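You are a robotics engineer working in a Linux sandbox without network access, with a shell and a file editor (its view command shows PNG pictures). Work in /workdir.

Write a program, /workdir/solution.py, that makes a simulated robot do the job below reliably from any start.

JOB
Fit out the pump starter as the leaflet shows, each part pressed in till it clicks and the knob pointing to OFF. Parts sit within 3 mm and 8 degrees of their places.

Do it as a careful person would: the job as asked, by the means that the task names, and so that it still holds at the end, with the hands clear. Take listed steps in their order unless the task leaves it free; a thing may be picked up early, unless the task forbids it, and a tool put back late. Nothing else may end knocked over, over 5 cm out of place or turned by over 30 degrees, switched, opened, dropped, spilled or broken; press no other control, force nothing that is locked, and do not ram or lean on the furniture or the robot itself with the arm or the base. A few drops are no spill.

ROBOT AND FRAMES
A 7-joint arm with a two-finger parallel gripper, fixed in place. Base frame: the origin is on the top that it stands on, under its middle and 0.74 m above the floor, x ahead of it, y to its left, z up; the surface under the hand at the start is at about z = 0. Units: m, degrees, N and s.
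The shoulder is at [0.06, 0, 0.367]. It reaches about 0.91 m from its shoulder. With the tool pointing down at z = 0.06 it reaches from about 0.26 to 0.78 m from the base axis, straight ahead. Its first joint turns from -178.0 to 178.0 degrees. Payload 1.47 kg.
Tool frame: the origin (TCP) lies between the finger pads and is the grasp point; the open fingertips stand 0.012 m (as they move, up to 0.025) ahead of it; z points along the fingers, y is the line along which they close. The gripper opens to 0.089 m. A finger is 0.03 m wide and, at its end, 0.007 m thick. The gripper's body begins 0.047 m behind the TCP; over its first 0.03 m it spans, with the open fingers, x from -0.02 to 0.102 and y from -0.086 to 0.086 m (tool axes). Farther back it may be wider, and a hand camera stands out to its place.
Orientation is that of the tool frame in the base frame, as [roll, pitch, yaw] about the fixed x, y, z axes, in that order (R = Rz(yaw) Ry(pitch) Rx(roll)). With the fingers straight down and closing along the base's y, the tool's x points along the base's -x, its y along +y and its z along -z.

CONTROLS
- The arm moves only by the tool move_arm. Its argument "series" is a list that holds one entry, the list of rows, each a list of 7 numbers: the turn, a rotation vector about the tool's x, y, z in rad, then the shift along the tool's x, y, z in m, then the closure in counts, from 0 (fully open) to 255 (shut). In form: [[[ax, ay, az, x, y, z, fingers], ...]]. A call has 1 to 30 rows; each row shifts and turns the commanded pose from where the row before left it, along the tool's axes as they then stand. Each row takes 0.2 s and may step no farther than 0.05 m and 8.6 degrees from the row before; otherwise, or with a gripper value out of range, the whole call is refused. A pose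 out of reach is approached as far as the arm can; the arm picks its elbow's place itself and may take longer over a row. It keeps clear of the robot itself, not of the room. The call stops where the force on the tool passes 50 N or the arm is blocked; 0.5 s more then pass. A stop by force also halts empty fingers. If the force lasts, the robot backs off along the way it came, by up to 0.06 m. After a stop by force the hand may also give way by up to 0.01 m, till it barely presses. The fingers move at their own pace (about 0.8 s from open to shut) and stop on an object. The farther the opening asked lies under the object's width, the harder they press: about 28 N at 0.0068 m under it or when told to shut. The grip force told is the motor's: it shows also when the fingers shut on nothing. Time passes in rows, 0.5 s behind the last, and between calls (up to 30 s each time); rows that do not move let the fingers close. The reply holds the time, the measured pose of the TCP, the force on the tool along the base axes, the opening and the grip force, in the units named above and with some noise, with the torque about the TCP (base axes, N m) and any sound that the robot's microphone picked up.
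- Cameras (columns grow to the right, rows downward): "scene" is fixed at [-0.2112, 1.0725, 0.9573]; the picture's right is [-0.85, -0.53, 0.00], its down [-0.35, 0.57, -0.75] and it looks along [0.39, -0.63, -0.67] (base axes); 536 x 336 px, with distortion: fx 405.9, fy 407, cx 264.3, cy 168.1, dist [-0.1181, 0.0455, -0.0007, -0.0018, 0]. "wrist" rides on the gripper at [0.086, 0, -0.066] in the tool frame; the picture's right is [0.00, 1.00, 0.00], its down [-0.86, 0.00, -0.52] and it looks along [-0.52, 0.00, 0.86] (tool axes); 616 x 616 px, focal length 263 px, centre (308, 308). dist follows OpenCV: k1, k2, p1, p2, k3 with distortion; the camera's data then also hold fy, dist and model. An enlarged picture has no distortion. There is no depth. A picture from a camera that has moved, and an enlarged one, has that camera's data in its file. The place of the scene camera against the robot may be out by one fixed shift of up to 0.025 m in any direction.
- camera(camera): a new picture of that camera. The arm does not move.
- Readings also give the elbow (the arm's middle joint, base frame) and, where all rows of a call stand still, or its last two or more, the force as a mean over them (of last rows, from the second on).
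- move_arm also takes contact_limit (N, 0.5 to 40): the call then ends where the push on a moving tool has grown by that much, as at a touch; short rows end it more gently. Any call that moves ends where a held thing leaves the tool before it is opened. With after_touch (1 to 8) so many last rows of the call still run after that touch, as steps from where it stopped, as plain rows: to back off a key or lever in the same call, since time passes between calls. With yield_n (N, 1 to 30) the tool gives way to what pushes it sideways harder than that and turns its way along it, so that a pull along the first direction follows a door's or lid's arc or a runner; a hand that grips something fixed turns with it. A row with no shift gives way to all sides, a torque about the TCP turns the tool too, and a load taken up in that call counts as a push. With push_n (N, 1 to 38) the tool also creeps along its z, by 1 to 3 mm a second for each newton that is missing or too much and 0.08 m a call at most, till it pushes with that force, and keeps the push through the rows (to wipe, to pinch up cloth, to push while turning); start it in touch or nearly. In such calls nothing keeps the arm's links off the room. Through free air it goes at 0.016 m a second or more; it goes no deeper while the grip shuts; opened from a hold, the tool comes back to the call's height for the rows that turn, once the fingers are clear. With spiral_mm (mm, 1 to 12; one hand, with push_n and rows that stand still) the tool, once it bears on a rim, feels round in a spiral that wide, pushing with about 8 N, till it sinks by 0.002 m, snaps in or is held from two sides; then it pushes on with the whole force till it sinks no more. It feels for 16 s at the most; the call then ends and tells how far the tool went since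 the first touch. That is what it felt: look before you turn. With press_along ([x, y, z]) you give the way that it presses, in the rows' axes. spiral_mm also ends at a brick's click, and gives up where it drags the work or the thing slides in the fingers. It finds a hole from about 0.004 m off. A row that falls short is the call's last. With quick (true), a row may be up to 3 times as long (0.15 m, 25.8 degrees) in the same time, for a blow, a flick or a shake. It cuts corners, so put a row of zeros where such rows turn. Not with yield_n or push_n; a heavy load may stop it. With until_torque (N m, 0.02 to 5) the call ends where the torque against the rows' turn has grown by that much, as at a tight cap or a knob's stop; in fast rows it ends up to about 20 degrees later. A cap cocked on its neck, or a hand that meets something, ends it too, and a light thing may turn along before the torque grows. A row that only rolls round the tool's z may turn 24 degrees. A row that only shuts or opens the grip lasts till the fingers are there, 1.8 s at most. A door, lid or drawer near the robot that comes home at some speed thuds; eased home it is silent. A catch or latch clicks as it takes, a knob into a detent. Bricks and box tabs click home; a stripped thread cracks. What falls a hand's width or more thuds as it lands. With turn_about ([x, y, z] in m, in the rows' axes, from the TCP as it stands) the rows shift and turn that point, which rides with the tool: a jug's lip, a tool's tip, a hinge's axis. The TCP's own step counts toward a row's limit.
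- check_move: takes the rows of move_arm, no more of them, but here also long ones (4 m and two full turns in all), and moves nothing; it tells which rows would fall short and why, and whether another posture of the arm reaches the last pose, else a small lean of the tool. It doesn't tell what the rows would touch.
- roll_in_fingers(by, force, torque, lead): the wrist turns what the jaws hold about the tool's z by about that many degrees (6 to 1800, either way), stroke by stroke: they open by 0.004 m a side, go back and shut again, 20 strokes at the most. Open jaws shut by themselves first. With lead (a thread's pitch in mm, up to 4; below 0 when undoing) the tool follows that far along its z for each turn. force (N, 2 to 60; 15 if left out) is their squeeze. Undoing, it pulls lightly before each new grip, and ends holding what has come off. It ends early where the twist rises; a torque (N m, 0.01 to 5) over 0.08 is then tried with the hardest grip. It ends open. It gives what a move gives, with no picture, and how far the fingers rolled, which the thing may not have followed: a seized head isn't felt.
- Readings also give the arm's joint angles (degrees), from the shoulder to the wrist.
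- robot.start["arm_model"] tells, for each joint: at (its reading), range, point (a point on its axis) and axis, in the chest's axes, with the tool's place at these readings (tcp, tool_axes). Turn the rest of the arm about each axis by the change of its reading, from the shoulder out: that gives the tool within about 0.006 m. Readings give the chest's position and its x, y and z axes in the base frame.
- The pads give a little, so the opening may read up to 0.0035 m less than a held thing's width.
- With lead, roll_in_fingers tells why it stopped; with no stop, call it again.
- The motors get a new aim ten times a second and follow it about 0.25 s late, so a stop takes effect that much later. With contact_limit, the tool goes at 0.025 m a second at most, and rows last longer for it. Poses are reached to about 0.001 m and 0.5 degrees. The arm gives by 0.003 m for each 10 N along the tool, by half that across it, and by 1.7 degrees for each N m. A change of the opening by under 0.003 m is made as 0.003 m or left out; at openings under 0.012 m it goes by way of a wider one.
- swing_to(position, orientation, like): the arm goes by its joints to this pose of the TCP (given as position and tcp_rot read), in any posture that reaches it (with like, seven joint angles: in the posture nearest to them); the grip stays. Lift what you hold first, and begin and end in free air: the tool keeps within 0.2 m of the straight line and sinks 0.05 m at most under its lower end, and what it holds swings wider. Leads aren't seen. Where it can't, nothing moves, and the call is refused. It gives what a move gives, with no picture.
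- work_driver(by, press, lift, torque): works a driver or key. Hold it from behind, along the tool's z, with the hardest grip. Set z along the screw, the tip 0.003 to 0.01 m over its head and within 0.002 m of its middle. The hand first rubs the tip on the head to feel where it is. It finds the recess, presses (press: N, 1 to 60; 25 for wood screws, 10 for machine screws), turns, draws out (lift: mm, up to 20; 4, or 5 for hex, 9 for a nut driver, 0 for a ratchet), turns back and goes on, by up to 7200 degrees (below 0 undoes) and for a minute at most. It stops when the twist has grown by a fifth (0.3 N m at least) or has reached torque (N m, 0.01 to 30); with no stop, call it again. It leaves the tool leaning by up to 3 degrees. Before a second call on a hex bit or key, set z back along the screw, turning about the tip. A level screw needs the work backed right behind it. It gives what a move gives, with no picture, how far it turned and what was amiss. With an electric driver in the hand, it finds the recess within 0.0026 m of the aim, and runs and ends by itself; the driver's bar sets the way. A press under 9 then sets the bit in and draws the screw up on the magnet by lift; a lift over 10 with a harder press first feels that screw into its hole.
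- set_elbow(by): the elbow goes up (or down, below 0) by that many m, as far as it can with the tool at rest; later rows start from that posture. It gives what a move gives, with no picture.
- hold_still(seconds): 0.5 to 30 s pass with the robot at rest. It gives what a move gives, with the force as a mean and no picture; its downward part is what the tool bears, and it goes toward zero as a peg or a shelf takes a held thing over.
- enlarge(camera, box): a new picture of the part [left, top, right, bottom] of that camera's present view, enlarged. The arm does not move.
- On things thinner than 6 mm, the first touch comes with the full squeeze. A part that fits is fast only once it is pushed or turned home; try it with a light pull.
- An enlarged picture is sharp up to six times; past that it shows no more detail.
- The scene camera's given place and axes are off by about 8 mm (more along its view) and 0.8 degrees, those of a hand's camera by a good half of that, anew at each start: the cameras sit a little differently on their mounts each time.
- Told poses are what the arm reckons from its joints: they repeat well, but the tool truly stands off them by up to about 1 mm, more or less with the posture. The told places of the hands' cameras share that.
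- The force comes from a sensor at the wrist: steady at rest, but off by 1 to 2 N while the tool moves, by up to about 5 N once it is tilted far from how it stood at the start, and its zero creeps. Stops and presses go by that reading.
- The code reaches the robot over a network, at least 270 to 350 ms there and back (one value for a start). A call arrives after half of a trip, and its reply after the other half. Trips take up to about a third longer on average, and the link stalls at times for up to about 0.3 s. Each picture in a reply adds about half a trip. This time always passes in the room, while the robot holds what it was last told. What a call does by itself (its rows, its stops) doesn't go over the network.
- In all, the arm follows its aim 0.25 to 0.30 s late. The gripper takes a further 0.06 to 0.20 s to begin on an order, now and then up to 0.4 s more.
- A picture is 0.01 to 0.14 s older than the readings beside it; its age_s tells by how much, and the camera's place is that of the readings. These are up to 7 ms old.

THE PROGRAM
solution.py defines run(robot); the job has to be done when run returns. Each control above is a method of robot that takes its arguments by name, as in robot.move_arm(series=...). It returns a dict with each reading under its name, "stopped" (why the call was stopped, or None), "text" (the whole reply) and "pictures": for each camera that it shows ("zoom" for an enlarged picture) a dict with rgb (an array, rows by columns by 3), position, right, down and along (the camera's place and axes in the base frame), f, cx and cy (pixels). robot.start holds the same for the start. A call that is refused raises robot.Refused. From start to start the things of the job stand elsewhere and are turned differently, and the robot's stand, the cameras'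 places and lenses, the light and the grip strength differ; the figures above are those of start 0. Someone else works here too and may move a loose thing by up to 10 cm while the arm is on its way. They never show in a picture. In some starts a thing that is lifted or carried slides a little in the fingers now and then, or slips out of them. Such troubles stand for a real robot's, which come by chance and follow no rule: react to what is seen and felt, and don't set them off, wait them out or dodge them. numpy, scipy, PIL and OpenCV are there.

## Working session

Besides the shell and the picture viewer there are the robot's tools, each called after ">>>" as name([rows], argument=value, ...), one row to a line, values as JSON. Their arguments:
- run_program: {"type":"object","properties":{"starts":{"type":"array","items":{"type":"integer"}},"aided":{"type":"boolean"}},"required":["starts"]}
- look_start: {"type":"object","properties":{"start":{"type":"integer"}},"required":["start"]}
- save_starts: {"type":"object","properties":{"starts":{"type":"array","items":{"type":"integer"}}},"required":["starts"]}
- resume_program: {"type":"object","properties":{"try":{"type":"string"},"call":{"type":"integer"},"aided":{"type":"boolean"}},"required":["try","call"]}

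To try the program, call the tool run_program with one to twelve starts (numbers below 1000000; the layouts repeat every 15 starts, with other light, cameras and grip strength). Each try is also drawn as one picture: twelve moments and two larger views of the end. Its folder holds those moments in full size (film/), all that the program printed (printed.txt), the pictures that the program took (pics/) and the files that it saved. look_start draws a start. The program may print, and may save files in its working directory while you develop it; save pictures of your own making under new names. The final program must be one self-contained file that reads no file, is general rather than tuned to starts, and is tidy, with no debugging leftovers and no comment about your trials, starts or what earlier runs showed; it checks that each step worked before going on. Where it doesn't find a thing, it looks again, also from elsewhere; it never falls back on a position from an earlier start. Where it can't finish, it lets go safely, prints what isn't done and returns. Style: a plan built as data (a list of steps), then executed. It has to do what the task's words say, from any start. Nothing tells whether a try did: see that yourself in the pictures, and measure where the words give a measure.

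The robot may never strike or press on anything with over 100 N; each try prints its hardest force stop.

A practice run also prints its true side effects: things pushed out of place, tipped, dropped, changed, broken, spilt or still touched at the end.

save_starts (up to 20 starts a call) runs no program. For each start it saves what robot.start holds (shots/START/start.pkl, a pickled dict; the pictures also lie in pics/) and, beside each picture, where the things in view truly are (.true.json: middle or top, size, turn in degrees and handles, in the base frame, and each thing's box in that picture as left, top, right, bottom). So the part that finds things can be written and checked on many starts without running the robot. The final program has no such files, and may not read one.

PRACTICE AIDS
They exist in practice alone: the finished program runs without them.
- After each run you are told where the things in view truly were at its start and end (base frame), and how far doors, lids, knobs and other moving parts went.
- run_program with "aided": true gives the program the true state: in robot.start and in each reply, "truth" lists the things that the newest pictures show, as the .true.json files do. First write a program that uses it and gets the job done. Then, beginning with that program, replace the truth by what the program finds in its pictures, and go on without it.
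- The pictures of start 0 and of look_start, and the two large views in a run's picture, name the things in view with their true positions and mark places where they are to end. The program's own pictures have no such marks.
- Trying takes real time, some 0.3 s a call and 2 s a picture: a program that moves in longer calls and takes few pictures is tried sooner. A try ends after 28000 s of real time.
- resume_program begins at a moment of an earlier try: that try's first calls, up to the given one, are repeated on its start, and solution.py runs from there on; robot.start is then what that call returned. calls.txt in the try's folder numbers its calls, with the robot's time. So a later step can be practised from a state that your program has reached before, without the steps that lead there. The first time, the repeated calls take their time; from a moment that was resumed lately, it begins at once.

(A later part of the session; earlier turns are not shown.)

```bash
cd /workdir; cat src/f_arm.py src/g_room.py
```

```text
# ---------------------------------------------------------------------------------------------
# The arm's geometry
# ---------------------------------------------------------------------------------------------

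DOWN = np.diag([-1.0, 1, -1])
SHOULDER = np.array([0.06, 0, 0.367])
OPENINGS = np.array([0, 8.1, 16, 26, 36.7, 46.8, 67.5, 88.8]) * MM
CLOSURES = [255, 230, 210, 180, 150, 120, 60, 0]
TIP_LEADS = np.array([24.6, 25, 25.2, 25.1, 24.5, 23.4, 19.2, 12]) * MM
PAD_HALF, PAD_LENGTH = 15 * MM, 42 * MM


def tip_lead(opening):
    """How far the fingertips stand ahead of the TCP."""
    return float(np.interp(opening, OPENINGS, TIP_LEADS))


def finger_shape(opening):
    side, tip = opening / MM / 2, tip_lead(opening) / MM
    sections = ((tip, 0, 7), (tip - 22, 0, 11), (tip - 42, 0, 18), (tip - 60, 0, 22))
    return Shape([Solid([(x, s * (side + y), z) for z, *ys in sections for y in ys for x in (-15, 15)])
                  for s in (-1, 1)] + [block((44, 2 * side + 90), (-70, tip - 56))])


def hand_balls(opening):
    """Balls (x, y, z, radius) that fill the hand, in the tool's frame; the fingers come first."""
    side, tip = opening / MM / 2, tip_lead(opening) / MM
    balls = [(x * (15 - r), s * (side + r), tip - back, r)
             for back, r, across in ((2.5, 3.5, 5), (9, 4, 4), (17, 5, 3), (27, 6, 3), (38, 8, 2))
             for x in np.linspace(-1, 1, across) for s in (-1, 1)]
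    balls += [(0, s * (side + out), z, r) for s in (-1, 1)
              for out, z, r in ((10, tip - 53, 14), (18, tip - 68, 15), (28, -68, 16))]
    balls += [(0, y, -68, 23) for y in (-32, 0, 32)] + [(0, y, -97, 32) for y in (-24, 24)]
    balls += [(0, y, -128, 38) for y in (-16, 16)] + [(-38, y, z, 20) for y in (-14, 14) for z in (-100, -120)]
    balls += [(86, 0, -66, 21), (68, 0, -88, 10), (52, 0, -104, 10), (0, 0, -165, 52), (0, 0, -205, 48)]
    return np.array(balls) * MM


FINGER_BALLS = 34


class Chain:
    """Forward and inverse kinematics, for many postures at a time."""

    def __init__(self, start):
        model, chest = start["arm_model"], np.array(start["chest position"])
        self.zero = np.radians(model["at"])
        self.points = np.array(model["point"]) + chest
        self.axes = np.array([unit(np.array(a)) for a in model["axis"]])
        self.tool = reply_pose(start)
        low, high = (np.array(model["range"]) + [4, -4]).T
        self.low = np.radians(np.maximum(low, [-180, -60, -70, 12, -180, -180, -180]))
        self.high = np.radians(np.minimum(high, [180, 180, 70, 180, 180, 180, 180]))
        self.skews = np.array([np.cross(np.eye(3), a) for a in self.axes])

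    def forward(self, q):
        """Tool poses, and each joint's point and axis."""
        n = len(q)
        rot, place = np.tile(np.eye(3), (n, 1, 1)), np.zeros((n, 3))
        points, axes = np.empty((n, 7, 3)), np.empty((n, 7, 3))
        for j, skew in enumerate(self.skews):
            points[:, j], axes[:, j] = rot @ self.points[j] + place, rot @ self.axes[j]
            a = (q[:, j] - self.zero[j])[:, None, None]
            rot = rot @ (np.eye(3) + np.sin(a) * skew + (1 - np.cos(a)) * (skew @ skew))
            place = points[:, j] - rot @ self.points[j]
        tools = np.tile(np.eye(4), (n, 1, 1))
        tools[:, :3, :3], tools[:, :3, 3] = rot @ self.tool[:3, :3], rot @ self.tool[:3, 3] + place
        return tools, points, axes

    def seeds(self, goals):
        """Elbow-up postures near the goals, with the last joint turned to suit."""
        wrist = goals[:, :3, 3] - 0.2 * goals[:, :3, 2] - SHOULDER
        far = np.hypot(wrist[:, 0], wrist[:, 1])
        q = np.zeros((len(goals), 7))
        q[:, 0] = np.arctan2(wrist[:, 1], wrist[:, 0])
        q[:, 1] = np.interp(far, [0.2, 0.5, 0.7], [0.1, 0.6, 1.2])
        q[:, 3] = np.interp(far, [0.2, 0.5, 0.7], [2.5, 1.8, 0.9])
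        q[:, 5] = np.pi - q[:, 1] - q[:, 3]
        tools = self.forward(q)[0]
        rest = tools[:, :3, :3].transpose(0, 2, 1) @ goals[:, :3, :3]
        q[:, 6] = np.arctan2(rest[:, 1, 0] - rest[:, 0, 1], rest[:, 0, 0] + rest[:, 1, 1])
        return q

    def solve(self, goals, q=None, rounds=40):
        """Postures for the goals, with the elbow kept up, and whether each reaches its goal."""
        goals = np.asarray(goals)
        q = np.clip(self.seeds(goals) if q is None else np.broadcast_to(q, (len(goals), 7)), self.low, self.high)
        for k in range(rounds + 1):
            tools, points, axes = self.forward(q)
            twist = Rotation.from_matrix(goals[:, :3, :3] @ tools[:, :3, :3].transpose(0, 2, 1)).as_rotvec()
            miss = np.c_[goals[:, :3, 3] - tools[:, :3, 3], 0.25 * twist]
            if k == rounds:
                return q, np.linalg.norm(miss, axis=1) < 0.7 * MM
            slopes = np.concatenate([np.cross(axes, tools[:, None, :3, 3] - points), 0.25 * axes], 2)
            wish = np.zeros_like(q)
            if k < rounds - 8:
                wish[:, 2], wish[:, 4] = -0.4 * q[:, 2], -0.05 * q[:, 4]
            for _ in range(2):
                rest = miss - (wish[:, None] @ slopes)[:, 0]
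                normal = slopes.transpose(0, 2, 1) @ slopes + 2e-4 * np.eye(6)
                step = wish + (slopes @ np.linalg.solve(normal, rest[..., None]))[..., 0]
                slopes = slopes * np.where(step > 0, q < self.high, q > self.low)[..., None]
            step *= 0.35 / np.maximum(np.abs(step).max(1, keepdims=True), 0.35)
            q = np.clip(q + step, self.low, self.high)

    def arm_balls(self, q):
        """Balls along the forearm and the wrist."""
        tools, points, _ = self.forward(q)
        elbow, wrist, last = points[:, 3], points[:, 5], points[:, 6]
        parts = [(elbow + t * (wrist - elbow), 0.075) for t in (0, 0.25, 0.5, 0.75, 1)]
        parts += [(last - 0.097 * tools[:, :3, 2], 0.058)]
        return np.stack([np.c_[p, np.full(len(q), r)] for p, r in parts], 1)


def reply_pose(reply):
    return pose(reply["position"], Rotation.from_euler("xyz", reply["tcp_rot"], degrees=True).as_matrix())


def tool_axes(closing, lean, up=Z):
    """The tool closing along a level axis; a lean above 0 (degrees) raises the camera."""
    return turn(closing, lean) @ np.column_stack([np.cross(closing, -up), closing, -up])


# ---------------------------------------------------------------------------------------------
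# Keeping clear of things
# ---------------------------------------------------------------------------------------------

class Setback(Exception):
    """Something did not go as planned; the step may be tried again."""


class Chart:
    """Which cells of the bench were last seen bare, and which held something unknown."""
    CLUTTER_HEIGHT = 0.05

    def __init__(self):
        self.grid = Grid(4 * MM)
        self.bare, self.taken = np.zeros(self.grid.shape, bool), np.zeros(self.grid.shape, bool)
        self.to_clutter = np.ones(self.grid.shape)

    def update(self, view, bench, things):
        rgb = self.grid.rectify(view, 0, things)
        seen = ndimage.binary_erosion(rgb.any(2), iterations=2)
        bare = paint_maps(rgb, bench)["bench"] > 0.25
        steep = np.linalg.norm(self.grid.xy - view.eye[:2], axis=2) < 0.7 * view.eye[2]
        taken = seen & ndimage.binary_opening(~bare, np.ones((2, 2))) & (steep | ~self.bare)
        self.bare, self.taken = (self.bare | seen & bare) & ~taken, (self.taken & ~(seen & bare)) | taken
        self.measure()

    def explain(self, shape, frame):
        """What was charted round a thing that is now known is that thing."""
        middle = carry(frame, shape.middle)
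        self.taken &= np.linalg.norm(self.grid.xy - middle[:2], axis=2) > 1.6 * shape.radius
        self.measure()

    def measure(self):
        if self.taken.any():
            self.to_clutter = ndimage.distance_transform_edt(~self.taken) * self.grid.pitch


class Room:
    """The bench, its clutter, and a box or a cylinder round each solid of the known things."""
    SIGHT = 0.16

    def __init__(self, things, chart):
        self.things, self.chart = things, chart

    def clearance(self, balls):
        """How far each ball (x, y, z, radius) keeps from everything."""
        centres = balls[..., :3].reshape(-1, 3)
        over = np.maximum(centres[:, 2] - Chart.CLUTTER_HEIGHT, 0)
        gap = np.minimum(centres[:, 2] + MM, np.hypot(self.chart.to_clutter[self.chart.grid.cells(centres)], over))
        for shape, frame in self.things:
            local = carry(inverse(frame), centres)
            near = np.flatnonzero(((local > shape.low - self.SIGHT) & (local < shape.high + self.SIGHT)).all(1))
            for solid in shape.solids if len(near) else ():
                low, high = solid.corners.min(0), solid.corners.max(0)
                out = np.abs(local[near] - (low + high) / 2) - (high - low) / 2
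                rounding = (high - low)[0] / 2 * solid.turned
                side = np.hypot(*np.maximum(out[:, :2] + rounding, 0).T) - rounding
                gap[near] = np.minimum(gap[near], np.hypot(np.maximum(side, 0), np.maximum(out[:, 2], 0)))
        return gap.reshape(balls.shape[:-1]) - balls[..., 3]


def placed(balls, tools):
    """Balls that ride with the tool, at each of these poses."""
    centres = balls[:, :3] @ tools[:, :3, :3].transpose(0, 2, 1) + tools[:, None, :3, 3]
    return np.concatenate([centres, np.broadcast_to(balls[:, 3:], (*centres.shape[:2], 1))], 2)


def load_balls(shape, hold):
    """Balls on the box round a held thing, in the tool's frame."""
    pitch = max(shape.radius / 4.5, 0.012)
    marks = [np.linspace(a, b, int((b - a) / pitch) + 2) for a, b in zip(shape.low + pitch / 4, shape.high - pitch / 4)]
    points = np.array([p for p in itertools.product(*marks) if any(v in (m[0], m[-1]) for v, m in zip(p, marks))])
    return np.c_[carry(hold, points), np.full(len(points), pitch / 3)]


@dataclass
class Reach:
    """A way of bringing the tool down to a pose, from a hover above it."""
    tool: np.ndarray
    hover: np.ndarray
    posture: np.ndarray
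    opening: float
    cost: float


class Navigator:
    """Finds postures, approaches and routes in a room."""

    def __init__(self, chain, room):
        self.chain, self.room = chain, room

    def strain(self, q):
        """A cost for postures near a joint's end or with the elbow swung aside."""
        spare = np.degrees(np.minimum(q - self.chain.low, self.chain.high - q))
        return (ramp(spare, 28, 0) ** 2).sum(1) + np.abs(q[:, 2])

    def reaches(self, tools, opening, rise, slack=2 * MM, load=None, slants=(0, 0.5, 1)):
        """For each tool pose its best Reach, or None. The fingers may come within slack of things."""
        tools = np.array(tools)
        best = [None] * len(tools)
        hand = hand_balls(opening)
        least = np.where(np.arange(len(hand)) < FINGER_BALLS, slack, 6 * MM)
        q, reached = self.chain.solve(tools)
        reached &= (self.room.clearance(placed(hand, tools)) > least).all(1)
        for slant in slants:
            todo = [k for k in np.flatnonzero(reached) if best[k] is None]
            if not todo:
                break
            ways = (1 - slant) * Z - slant * tools[todo, :3, 2]
            stages = np.repeat(tools[todo][None], 5, 0)
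            stages[..., :3, 3] += np.multiply.outer([0, 0.15, 0.4, 0.7, 1], ways * rise / ways[:, 2:].clip(0.6))
            q_hover, ok = self.chain.solve(stages[-1], q[todo], 16)
            spare = self.room.clearance(placed(hand, stages.reshape(-1, 4, 4))).reshape(5, len(todo), -1) - least
            if load is not None:
                ok &= self.room.clearance(placed(load, stages[3:].reshape(-1, 4, 4))).reshape(2, len(todo), -1).min(
                    (0, 2)) > 2 * MM
            arm = np.minimum(*[self.room.clearance(self.chain.arm_balls(p)).min(1) for p in (q[todo], q_hover)])
            ok &= (spare.min((0, 2)) > 0) & (arm > 0.01) & (np.abs(q_hover - q[todo]).max(1) < 0.7)
            cost = (0.5 * slant + (self.strain(q[todo]) + self.strain(q_hover)) / 2 + ramp(arm, 0.04, 0.01)
                    + ramp(spare[1:, :, :FINGER_BALLS].min((0, 2)), 4 * MM, 0) * 0.5
                    + ramp(spare[..., FINGER_BALLS:].min((0, 2)), 0.015, 0))
            for n in np.flatnonzero(ok):
                best[todo[n]] = Reach(tools[todo[n]], stages[-1, n], q_hover[n], opening, cost[n])
        return best

    def clearance(self, q, balls):
        """The least gap of the hand, its load and the arm, for each posture."""
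        hand = self.room.clearance(placed(balls, self.chain.forward(q)[0])).min(1)
        return np.minimum(hand, self.room.clearance(self.chain.arm_balls(q)).min(1))

    def detours(self, q):
        """Lists of postures that lead from this one up into free air, the shortest first."""
        tool = self.chain.forward(q[None])[0][0]
        inward = -unit((tool[:3, 3] - SHOULDER) * [1, 1, 0]) * (np.hypot(*(tool[:3, 3] - SHOULDER)[:2]) - 0.42)
        goals = [shifted(tool, z * Z + share * inward) for z, share in ((0.04, 0), (0.09, 0.15), (0.17, 0.4))]
        lifted = [p for p, ok in zip(*self.chain.solve(goals, q, 24)) if ok]
        tucked = np.r_[q[0] + q[2], np.radians([-10, 0, 110, 0, 80]), q[6]].clip(self.chain.low, self.chain.high)
        return [lifted[:k] for k in range(len(lifted) + 1)] + [[*lifted, tucked]]

    def route(self, start, goal, balls, margin=0.016):
        """Postures that lead to the goal, with each leg between them free."""
        ends = self.clearance(np.array([start, goal]), balls)
        legs = {}

        def spare(a, b):
            key = a.tobytes() + b.tobytes()
            if key not in legs:
                q = np.linspace(a, b, int(np.abs(b - a).max() / 0.03) + 2)
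                tools = self.chain.forward(np.vstack([start, goal, q]))[0][:, :3, 3]
                needs = [gap - 2 * MM + 0.1 * np.linalg.norm(tools[2:] - at, axis=1) for gap, at in zip(ends, tools)]
                legs[key] = (self.clearance(q, balls) - np.minimum(np.minimum(*needs), margin)).min()
            return legs[key]

        if spare(start, goal) > 0:
            return [goal]
        routes = [[start, *out, *back[::-1], goal] for out in self.detours(start) for back in self.detours(goal)]
        routes.sort(key=lambda r: np.abs(np.diff(r, axis=0)).max(1).sum() + 0.1 * len(r))
        for allowed in (0, -0.6 * margin):
            for route in routes:
                if all(spare(a, b) > allowed for a, b in zip(route, route[1:])):
                    return route[1:]
        raise Setback("there is no free way for the arm")

    def viewpoints(self, camera, target, distance, balls):
        """Free tool poses from which the hand camera sees the target: (pose, posture, cost)."""
        sight = turn(Y, -10) @ Z
        leans = (-35, -15, 10, 30, 50, 65)
        rots = np.array([tool_axes(turn(Z, a) @ Y, lean) for a in range(0, 360, 20) for lean in leans])
        tools = np.array([pose(target - rot @ (distance * sight + camera[:3, 3]), rot) for rot in rots])
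        q, ok = self.chain.solve(tools)
        ok &= self.clearance(q, balls) > 0.035
        cost = self.strain(q) + np.abs(np.resize(leans, len(q)) - 10) / 25
        return [(tools[k], q[k], cost[k]) for k in np.flatnonzero(ok)]


# ---------------------------------------------------------------------------------------------
# Choosing grips and moves
# ---------------------------------------------------------------------------------------------

@dataclass
class Move:
    """Take a part at one pose and leave it at another; hold is its pose in the tool's frame."""
    source: np.ndarray
    target: np.ndarray
    hold: np.ndarray
    width: float
    pick: Reach
    place: Reach
    cost: float
    to_seat: bool = False


def best_hold(kind, axis, rot, floors):
    """Where the pads bear best on a part when the tool is turned by rot in the part's frame.

    floors are (direction, height) pairs that the fingertips must stay above. Gives the part's
    pose in the tool's frame and the share of the part's face that is covered.
    """
    width, low, high = kind.grips[axis]
    tip, middle = tip_lead(width), (low + high) / 2
    face = np.array(list(itertools.product(*[[0] if k == axis else np.linspace(-0.45, 0.45, 9) * (high - low)[k]
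                                             for k in range(3)]))) @ rot
    places = np.array([(x, 0, z) for x in np.arange(-16, 17) * MM for z in np.arange(-10, 44, 0.5) * MM])
    x, z = (places[:, None, k] + face[:, k] for k in (0, 2))
    depth = np.minimum(PAD_HALF - np.abs(x), np.minimum(tip - z, z - tip + PAD_LENGTH))
    cover = ramp(depth, 0, 4 * MM).mean(1)
    ok = (depth.max(1) > 3 * MM) & (places[:, 2] + ((kind.shape.corners - middle) @ rot)[:, 2].min() > -0.036)
    for up, height in floors:
        for side in (-PAD_HALF, PAD_HALF):
            ok &= (middle + ([side, 0, tip] - places) @ rot.T) @ up >= height
    k = np.where(ok, cover - 12 * np.abs(places[:, 0]) - 3 * np.abs(places[:, 2] - tip + 0.015), -np.inf).argmax()
    return pose(places[k] - rot.T @ middle, rot.T), cover[k] * ok[k]


def nearest_axis(v):
    k = np.abs(v).argmax()
    return np.eye(3)[k] * np.sign(v[k])


def bench_floor(kind, up):
    return up, (kind.shape.corners @ up).min() + 2.3 * MM


def level_closings(kind, up):
    return [(axis, sign * np.eye(3)[axis]) for axis in kind.grips if abs(up[axis]) < 0.5 for sign in (1, -1)]


class Planner:
    """Chooses the next move for a part, in a room that holds everything else."""
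    GAP, SEAT_GAP, RISE = 0.014, 0.008, 0.05

    def __init__(self, navigator, posture, part, seat):
        self.navigator, self.posture, self.kind, self.frame, self.seat = navigator, posture, part.kind, part.frame, seat
        self.up = nearest_axis(part.frame[2, :3])

    def next_move(self):
        upright = self.up @ self.kind.up > 0.5
        move = self.seat_move() if upright else self.bench_move(tipping=True)
        move = move or self.bench_move(tipping=False)
        if not move:
            raise Setback("there is no way to take it")
        return move

    def picks(self, sources, holds, width):
        tools = [source @ inverse(hold) for source, hold in zip(sources, holds)]
        load = load_balls(self.kind.shape, holds[0])
        found = self.navigator.reaches(tools, width + self.GAP, self.RISE, load=load)
        if not any(found):
            found = self.navigator.reaches(tools, width + self.SEAT_GAP, self.RISE, 1 * MM, load)
        return found

    def seat_move(self):
        kind, moves = self.kind, []
        sources = [f for f in (self.frame @ pose(rot=a) for a in kind.alike) if f[2, :3] @ kind.up > 0.9]
        for leans in ((0,), (-12, 12), (-25, 25)):
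            for (axis, closing), lean in itertools.product(level_closings(kind, kind.up), leans):
                width = kind.grips[axis][0]
                hold, cover = best_hold(kind, axis, tool_axes(closing, lean, kind.up), [(kind.up, kind.tips * MM)])
                place = self.navigator.reaches([self.seat @ inverse(hold)], width + self.SEAT_GAP,
                                               kind.travel * MM + 0.025, 0.2 * MM, slants=(0,))[0]
                if not place or not cover:
                    continue
                for source, pick in zip(sources, self.picks(sources, [hold] * len(sources), width)):
                    if pick:
                        cost = pick.cost + place.cost + kind.dislike(closing) + self.travel(pick, place)
                        moves.append(Move(source, self.seat, hold, width, pick, place, cost, True))
            best = min(moves, key=lambda m: m.cost, default=None)
            if best and (best.cost < 2.5 or leans[0]):
                return best
        return best

    def travel(self, pick, place):
        return 0.12 * np.abs(pick.posture - self.posture).max() + 0.2 * np.abs(place.posture - pick.posture).max()

    def bench_grips(self, tipping):
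        """Ways of taking the part that stand it up, or else leave it lying as it does."""
        kind, grips = self.kind, []
        for axis, closing in level_closings(kind, self.up):
            for tip in (-90, 90) if tipping else (0,):
                new_up = nearest_axis(turn(closing, -tip) @ self.up)
                if tipping and (new_up - self.up) @ kind.up < 0.5:
                    continue
                for lean in range(-45, 71, 5 if tipping else 15):
                    if -45 <= lean + tip <= 70:
                        hold, cover = best_hold(kind, axis, tool_axes(closing, lean, self.up),
                                                [bench_floor(kind, self.up), bench_floor(kind, new_up)])
                        pick = cover and self.picks([self.frame], [hold], kind.grips[axis][0])[0]
                        if pick:
                            cost = pick.cost + 0.5 * (1 - cover) + (0 if tipping else abs(lean) / 60)
                            grips.append((cost, hold, kind.grips[axis][0], turn(closing, tip), pick))
        return sorted(grips, key=lambda g: g[0])

    def free_spots(self):
        """Bare places on the bench where the hand can come straight down, the handiest first."""
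        room, shape = self.navigator.room, self.kind.shape
        grid, here = room.chart.grid, carry(self.frame, shape.middle)[:2]
        bare = room.chart.bare | (np.linalg.norm(grid.xy - here, axis=2) < 2.2 * shape.radius)
        edge = ndimage.distance_transform_edt(bare)[::4, ::4] * grid.pitch
        out = np.linalg.norm(grid.xy[::4, ::4] - SHOULDER[:2], axis=2)
        spots = grid.xy[::4, ::4][(edge > shape.radius + 0.01) & (out > 0.26) & (out < 0.6)]
        column = np.array([[0, 0, 0.1, 0], [0, 0, 0.2, 0]]) + np.pad(spots, ((0, 0), (0, 2)))[:, None]
        low = Room(room.things, room.chart).clearance(column).min(1)
        spots, low = spots[low > 0.085], low[low > 0.085]
        free = ndimage.distance_transform_edt(bare)[grid.cells(spots)] * grid.pitch
        cost = (2 * np.linalg.norm(spots - here, axis=1) + np.linalg.norm(spots - self.seat[:2, 3], axis=1)
                + ramp(free, shape.radius + 0.04, shape.radius) + ramp(low, 0.1, 0.085))
        chosen = []
        for k in np.argsort(cost):
            if len(chosen) < 12 and all(np.linalg.norm(spots[k] - s) > 0.06 for s, _ in chosen):
                chosen.append((spots[k], cost[k]))
        return chosen

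    def bench_move(self, tipping):
        shape, moves = self.kind.shape, []
        spots = self.free_spots()
        if not tipping:
            spots = [s for s in spots if np.linalg.norm(s[0] - carry(self.frame, shape.middle)[:2]) > 0.05]
        for cost, hold, width, tip, pick in self.bench_grips(tipping)[:8] if spots else ():
            if moves and cost > min(m.cost for m in moves) - 0.5:
                break
            up = nearest_axis(tip.T @ self.up)
            level = np.column_stack([np.roll(up, 1), np.cross(up, np.roll(up, 1)), up]).T
            options = [(resting(shape, turn(Z, a) @ level, spot), extra)
                       for spot, extra in spots for a in range(0, 360, 30)]
            places = self.navigator.reaches([target @ inverse(hold) for target, _ in options], width + self.GAP,
                                            self.RISE, load=load_balls(shape, hold), slants=(0,))
            moves += [Move(self.frame, target, hold, width, pick, place,
                           cost + extra + place.cost + self.travel(pick, place))
                      for (target, extra), place in zip(options, places) if place]
        return min(moves, key=lambda m: m.cost, default=None)
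```

```bash
cd /workdir; cat src/h_hand.py src/i_scout.py src/j_job.py
```

```text
# ---------------------------------------------------------------------------------------------
# The robot
# ---------------------------------------------------------------------------------------------

class Hand:
    """The robot's controls in terms of poses, with its latest readings."""

    def __init__(self, robot):
        self.robot, self.chain = robot, Chain(robot.start)
        self.closure, self.mount, self.clicks = 0, np.zeros(6), 0
        self.note(robot.start)
        self.lens = View(robot.start["pictures"]["wrist"])
        self.camera = inverse(self.tool) @ self.lens.told

    def note(self, reply):
        self.tool, self.posture = reply_pose(reply), np.radians(reply["joint angles"])
        self.opening, self.force = reply["gripper_width"], np.array(reply["force"])
        self.stopped = reply["stopped"]
        self.clicks += "click" in reply["text"].lower()

    def call(self, control, **arguments):
        self.note(getattr(self.robot, control)(**arguments))

    def run_rows(self, rows, **options):
        """Whether the rows ran to their end."""
        for k in range(0, len(rows), 30):
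            self.call("move_arm", series=[[[*map(float, row), self.closure] for row in rows[k:k + 30]]], **options)
            if self.stopped:
                return False
        return True

    def glide(self, goal, pace=0.015, **options):
        """Go straight to a pose in rows of that length; whether nothing stopped the tool."""
        far, angle = gap_between(self.tool, goal)
        count, step = int(max(far / pace, angle / 5)) + 1, step_between(self.tool, goal)
        poses = [nudged(self.tool, step * k / count) for k in range(count + 1)]
        steps = [inverse(a) @ b for a, b in zip(poses, poses[1:])]
        return self.run_rows([[*turn_of(s[:3, :3]), *s[:3, 3]] for s in steps], **options)

    def settle(self, goal, within=0.25 * MM):
        """Take out what is left of the way to a pose."""
        for _ in range(3):
            far, angle = gap_between(self.tool, goal)
            if far < within and angle < 0.15 or not self.glide(goal, 0.004):
                return

    def swing(self, posture):
        """Go by the joints to a posture, in legs short enough to keep to the planned path."""
        count = int(np.abs(posture - self.posture).max() / math.radians(50)) + 1
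        legs = np.linspace(self.posture, posture, count + 1)[1:]
        for q, tool in zip(legs, self.chain.forward(legs)[0]):
            try:
                self.call("swing_to", position=tool[:3, 3].tolist(), like=np.degrees(q).tolist(),
                          orientation=Rotation.from_matrix(tool[:3, :3]).as_euler("xyz", degrees=True).tolist())
            except self.robot.Refused:
                self.glide(tool, 0.03)
            if self.stopped or gap_between(self.tool, tool)[0] > 0.02:
                raise Setback(f"the arm stopped on its way ({self.stopped})")

    def set_fingers(self, opening):
        self.closure = int(round(np.interp(opening, OPENINGS, CLOSURES)))
        self.run_rows([np.zeros(6)])

    def lens_at(self, tool):
        """A view for working out what the hand camera would see with the tool there."""
        self.lens.told = tool @ self.camera
        self.lens.remount(self.mount)
        return self.lens

    def look(self, point=None, half_width=0.0, screens=()):
        """The hand camera's view, enlarged round a point if one is given."""
        if point is None:
            picture = self.robot.camera(camera="wrist")["pictures"]["wrist"]
        else:
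            lens = self.lens_at(self.tool)
            half = int(np.clip(half_width * lens.scale_at(point), 52, lens.size.min() / 2))
            u, v = np.clip(lens.project(point), half, lens.size - half).astype(int).tolist()
            box = [u - half, v - half, u + half, v + half]
            picture = self.robot.enlarge(camera="wrist", box=box)["pictures"]["zoom"]
        return View(picture, self.mount, [(finger_shape(self.opening), self.tool), *screens])


# ---------------------------------------------------------------------------------------------
# Looking round the bench
# ---------------------------------------------------------------------------------------------

ROUGHLY_LEVEL = spread([15, 15, 8], [1.5, 1.5, 5])
SCREWED_DOWN = spread([15, 15, 0.02], [0.02, 0.02, 3])


def solve_mount(views, frames):
    """The camera's correction and the one pose of a thing that best explain where each view saw it."""
    marks = rectangle((0.2, 0.14), 0)
    sightings = [inverse(view.frame) @ frame for view, frame in zip(views, frames)]

    def misses(x):
        mount, common = pose(x[:3], turn_by(x[3:6])), carry(nudged(frames[0], x[6:]), marks)
        seen = [carry(view.told @ mount @ s, marks) - common for view, s in zip(views, sightings)]
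        return np.r_[np.ravel(seen), 0.05 * x[:3], common[:, 2]] / MM

    x = optimize.least_squares(misses, np.zeros(12), loss="soft_l1", x_scale=0.01).x
    return x[:6], nudged(frames[0], x[6:])


class Scout:
    """Knows where things are, and looks for them."""

    def __init__(self, robot):
        self.hand, self.chart, self.parts = Hand(robot), Chart(), leaflet_parts()
        self.starter = self.leaflet = self.bench = None
        self.load = np.zeros((0, 4))
        self.first_pictures = robot.start["pictures"]

    def things(self, but=None):
        known = [(STAND, np.eye(4))]
        if self.starter is not None:
            known += [(STARTER, self.starter), *backdrop(self.leaflet)]
        return known + [(p.kind.shape, p.frame) for p in self.parts if p.frame is not None and p is not but]

    def navigator(self, but=None):
        return Navigator(self.hand.chain, Room(self.things(but), self.chart))

    def balls(self):
        return np.vstack([hand_balls(self.hand.opening), self.load])

    def go(self, posture, but=None):
        for waypoint in self.navigator(but).route(self.hand.posture, posture, self.balls()):
            self.hand.swing(waypoint)

    def viewpoints(self, target, distance):
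        """Postures to look at a place from, the handiest first."""
        found = self.navigator().viewpoints(self.hand.camera, target, distance, self.balls())
        return sorted(found, key=lambda v: v[2] + 0.3 * np.abs(v[1] - self.hand.posture).max())

    def go_and_face(self, target, distance):
        found = self.viewpoints(target, distance)
        if found:
            self.go(found[0][1])
        return bool(found)

    def spot_starter_in(self, view):
        bench = bench_colour(view.rgb, self.bench)
        score, frame = spot_starter(view, bench) if bench is not None else (0, None)
        if score > 0.6:
            self.starter, self.leaflet = frame, spot_leaflet(view, bench, frame)[1]
        return score > 0.6

    def sweep(self):
        """Views from the fixed camera and from a hand that is held high and close in."""
        yield View(self.first_pictures["scene"])
        yield self.hand.look()
        for swing in sorted(range(-90, 91, 45), key=lambda a: abs(math.radians(a) - self.hand.posture[0])):
            tucked = np.radians([swing, -35, 0, 125, 0, 60, 0])
            self.hand.swing(np.r_[self.hand.posture[0], tucked[1:]])
            self.hand.swing(tucked)
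            yield self.hand.look()
            yield View(self.hand.robot.camera(camera="scene")["pictures"]["scene"])

    def find_starter(self):
        for view in self.sweep():
            if self.spot_starter_in(view) and self.go_and_face(self.starter[:3, 3], 0.38):
                above = self.hand.look()
                behind = inverse(self.starter) @ self.leaflet
                if self.spot_starter_in(above):
                    self.leaflet = self.starter @ behind
                    self.bench = bench_colour(above.rgb)
                    return
        raise Setback("the starter is not to be seen")

    def fit_starter(self, view):
        rough = spot_starter(view, bench_colour(view.rgb, self.bench))[1]
        fits = [fit_edges(STARTER, shifted(rough, z * Z), [view], ROUGHLY_LEVEL, (7, 4, 2, 1, 0.7))
                for z in (-0.007, 0, 0.007)]
        return max(fits, key=lambda fit: fit.agreement)

    def calibration_postures(self, count):
        """Postures whose views of the starter tell most about the camera's place on the hand."""
        corners = carry(self.starter, rectangle((0.24, 0.15), 0))
        aims = carry(self.starter, [(0, 0, 0), (-0.16, 0, 0), (0.16, 0, 0), (0, -0.14, 0), (0, 0.1, 0)])
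        options = []
        for tool, posture, cost in itertools.chain(*[self.viewpoints(aim, 0.26) for aim in aims]):
            lens = self.hand.lens_at(tool)
            pixels = lens.project(corners)
            if cost < 1.2 and lens.holds(pixels, 5).all() and pixels[:, 1].max() < 0.63 * lens.size[1]:
                slopes = np.zeros((6, 9))
                slopes[:3, :3] = slopes[3:, 3:6] = lens.frame[:3, :3]
                slopes[:3, 3:6] = np.cross(lens.frame[:3, :3].T, self.starter[:3, 3] - lens.eye).T
                slopes[[0, 1, 5], [6, 7, 8]] = 1
                slopes /= spread(0.4, [0.5, 0.5, 0.1])[:, None]
                options.append((posture, cost, slopes.T @ slopes))
        known, chosen = np.diag(1 / np.r_[spread(6, 0.6), 0.02, 0.02, 0.1] ** 2), []
        while options and len(chosen) < count:
            best = options.pop(int(np.argmax([np.linalg.slogdet(known + gain)[1] - 0.5 * cost - 0.1 * abs(q[6])
                                              for q, cost, gain in options])))
            known = known + best[2]
            chosen.append(best[0])
        return sorted(chosen, key=lambda q: q[6] * -np.sign(self.hand.posture[6]))

    def calibrate(self):
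        """Find where the camera truly sits on the hand, and the starter, from views all round it."""
        views, frames = [], []
        for posture in self.calibration_postures(8):
            self.go(posture)
            view = self.hand.look(self.starter[:3, 3], 0.17)
            fit = self.fit_starter(view)
            if fit.agreement > 0.5:
                views.append(view)
                frames.append(fit.frame)
        if len(views) < 4:
            raise Setback("the starter does not show clearly enough")
        mount, starter = solve_mount(views, frames)
        for view in views:
            view.remount(mount)
        level = pose([*starter[:2, 3], 0], turn(Z, heading(starter[:3, 0])))
        fit = fit_edges(STARTER, starter, views, SCREWED_DOWN, (2, 1.2, 0.7), level, mount=mount)
        if fit.agreement < 0.5:
            raise Setback("the views of the starter do not agree")
        self.leaflet = fit.frame @ inverse(self.starter) @ self.leaflet
        self.starter, self.hand.mount = fit.frame, fit.mount

    def find_leaflet(self):
        for _ in range(3):
            self.go_and_face(self.leaflet[:3, 3] - 0.05 * self.leaflet[:3, 1], 0.38)
            view, before = self.hand.look(), self.leaflet
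            score, self.leaflet = spot_leaflet(view, bench_colour(view.rgb, self.bench), self.starter)
            if score > 0.85 and gap_between(before, self.leaflet)[0] < 0.05:
                return

    def chart_view(self):
        view = self.hand.look()
        self.bench = bench_colour(view.rgb, self.bench)
        self.chart.update(view, self.bench, self.things())
        return view

    def examine(self, part, place):
        """Look closely at a place; the part's pose if it rests there."""
        kind = part.kind
        view = self.hand.look(place, kind.shape.radius + 0.035)
        view.screens += [(shape, frame) for shape, frame in self.things(part) if shape is not COVER]
        fit, share = find_part(kind, view, place, self.bench)
        if fit and fit.agreement > 0.55 and fit.seen > 0.7 and share > (0 if kind is FUSE_KIND else 0.15):
            return fit.frame

    def examine_cover(self, rough, view=None):
        view = view or self.hand.look(carry(rough, COVER.middle), 0.17)
        fits = [fit_edges(COVER, rough @ pose(rot=half), [view], spread([15, 15, 0.7], [0.3, 0.3, 6]), (8, 4, 2, 1))
                for half in HALF_TURNS]
        fit = max(fits, key=lambda f: f.agreement)
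        if fit.agreement > 0.55 and fit.seen > 0.6:
            return fit.frame

    def scan(self):
        """Look closely at whatever in the present view could be a part that is missing."""
        view, grid = self.chart_view(), Grid(1.5 * MM)
        missing = sorted((p for p in self.parts if p.frame is None), key=lambda p: p.kind is not COVER_KIND)
        maps = None
        for part in missing:
            if part.kind is COVER_KIND:
                score, rough = spot_cover(view, self.bench, self.things())
                part.frame = self.examine_cover(rough) if score > 0.55 else None
            else:
                maps = maps or paint_maps(grid.rectify(view, 0.015, self.things()), self.bench)
                known = [(carry(p.frame, p.kind.shape.middle), p.kind.shape.radius) for p in self.parts
                         if p.frame is not None and p.kind is not COVER_KIND]
                places = [place for place in patches_of(part.kind, maps, grid)
                          if all(np.linalg.norm((place - at)[:2]) > 0.8 * radius for at, radius in known)
                          and np.linalg.norm(place[:2] - view.eye[:2]) < 1.1 * view.eye[2]]
                part.frame = next((f for f in (self.examine(part, p) for p in places[:4]) if f is not None), None)
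            if part.frame is not None:
                self.chart.explain(part.kind.shape, part.frame)

    def search(self, wanted, near):
        """Go over the bench, beginning near a place, till the wanted parts are found."""
        lattice = [(x, y, 0) for x in np.arange(-0.5, 0.51, 0.25) for y in (-0.3, -0.1, 0.1)]
        stations = [s for s in carry(self.starter, lattice) if 0.2 < np.linalg.norm((s - SHOULDER)[:2]) < 0.9]
        for station in [near, *sorted(stations, key=lambda s: np.linalg.norm(s - near))]:
            if all(part.frame is not None for part in wanted):
                return
            if self.go_and_face(station, 0.36):
                self.scan()

    def survey(self):
        self.search(self.parts, self.starter[:3, 3])


# ---------------------------------------------------------------------------------------------
# The job
# ---------------------------------------------------------------------------------------------

IN_FINGERS = spread([1.5, 0.3, 1.5], [0.4, 3, 0.4])  # along the tool's axes
SLIGHTLY = spread([1, 1, 0.5], [0.15, 0.15, 0.3])


def raised(frame, by):
    return shifted(frame, by * Z)


class Fitter(Scout):
    """Takes the parts to their seats."""

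    def __init__(self, robot):
        super().__init__(robot)
        self.held = self.hold = None

    def things(self, but=None):
        return [t for t in super().things(but) if self.held is None or t[1] is not self.held.frame]

    def confirm(self, part, expected):
        """The part's pose from the present view, if it rests about where it is expected."""
        shape = part.kind.shape
        view = self.hand.look(carry(expected, shape.middle), shape.radius + 0.02,
                              [t for t in self.things(part) if t[0] is not COVER])
        fit = fit_edges(shape, expected, [view], ON_BENCH, (4, 2, 1, 0.6))
        return fit.frame if fit.agreement > 0.6 and fit.seen > 0.3 else None

    def check_hold(self):
        """See how the part sits in the fingers now; gives the view."""
        hand, shape = self.hand, self.held.kind.shape
        expected = hand.tool @ self.hold
        view = hand.look(carry(expected, shape.middle), shape.radius + 0.02)
        fit = fit_edges(shape, expected, [view], IN_FINGERS, (2.5, 1.2, 0.6), axes=hand.tool[:3, :3])
        self.hold = inverse(hand.tool) @ fit.frame
        return fit

    def take(self, part, move):
        hand = self.hand
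        hand.set_fingers(move.pick.opening)
        self.go(move.pick.posture)
        source = self.confirm(part, move.source)
        if source is None:
            part.frame = None
            raise Setback("it is not where it was")
        part.frame = source
        grasp = source @ inverse(move.hold)
        hover = shifted(grasp, move.pick.hover[:3, 3] - move.pick.tool[:3, 3])
        hand.glide(hover)
        if not hand.glide(grasp, 0.005, contact_limit=8):
            hand.glide(hover)
            raise Setback("the fingers met something")
        hand.settle(grasp, 0.5 * MM)
        source = self.confirm(part, source)
        if source is None:
            hand.glide(hover)
            raise Setback("it is not between the fingers")
        hand.set_fingers(0)
        if abs(hand.opening - move.width + 1.5 * MM) > 3.5 * MM:
            hand.set_fingers(move.pick.opening)
            hand.glide(hover)
            raise Setback("the fingers did not close on it")
        self.held, self.hold = part, inverse(hand.tool) @ source
        self.hold[1, 3] = move.hold[1, 3]
        self.check_hold()
        self.load = load_balls(part.kind.shape, self.hold)
        hand.glide(hover, 0.01)

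    def let_go(self, opening):
        self.held.frame = self.hand.tool @ self.hold
        self.held, self.load = None, np.zeros((0, 4))
        self.hand.set_fingers(opening)

    def put_down(self, part, move):
        hand = self.hand
        self.go(move.place.posture)
        self.check_hold()
        down = move.target @ inverse(self.hold)
        hand.glide(raised(down, 0.03))
        hand.glide(raised(down, 0.004), 0.005, contact_limit=8)
        hand.glide(raised(down, -0.002), 0.5 * MM, contact_limit=3)
        self.let_go(move.place.opening)
        part.frame = move.target
        hand.glide(move.place.hover, 0.01)

    def local_starter(self):
        """The starter's pose as the camera sees it from here."""
        hand = self.hand
        screens = [(p.kind.shape, p.frame) for p in self.parts if p.fitted and p.kind is not COVER_KIND]
        view = hand.look(hand.tool[:3, 3] * [1, 1, 0], 0.11, [*screens, (self.held.kind.shape, hand.tool @ self.hold)])
        fit = fit_edges(STARTER, self.starter, [view], SLIGHTLY, (1.5, 0.8, 0.5))
        return fit

    def insert(self, part, move):
        hand, kind = self.hand, part.kind
        self.go(move.place.posture)
        self.check_hold()
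        home = self.starter @ part.seat @ inverse(self.hold)
        hand.glide(raised(home, (kind.travel + 4) * MM), 0.006)
        hand.settle(raised(home, (kind.travel + 4) * MM))
        self.check_hold()
        seat = self.local_starter().frame @ part.seat
        home = seat @ inverse(self.hold)
        hand.settle(raised(home, (kind.travel + 2) * MM))
        self.push_home(part, home)
        self.let_go(move.place.opening)
        hand.glide(move.place.hover, 0.01)
        part.fitted = True

    def fit(self, part):
        for _ in range(10):
            try:
                if part.frame is None:
                    self.search([part], self.hand.tool[:3, 3] * [1, 1, 0])
                move = Planner(self.navigator(part), self.hand.posture, part, self.starter @ part.seat).next_move()
                self.take(part, move)
                if move.to_seat:
                    return self.insert(part, move)
                self.put_down(part, move)
            except Setback as trouble:
                print(f"{part.name}: {trouble}")
```

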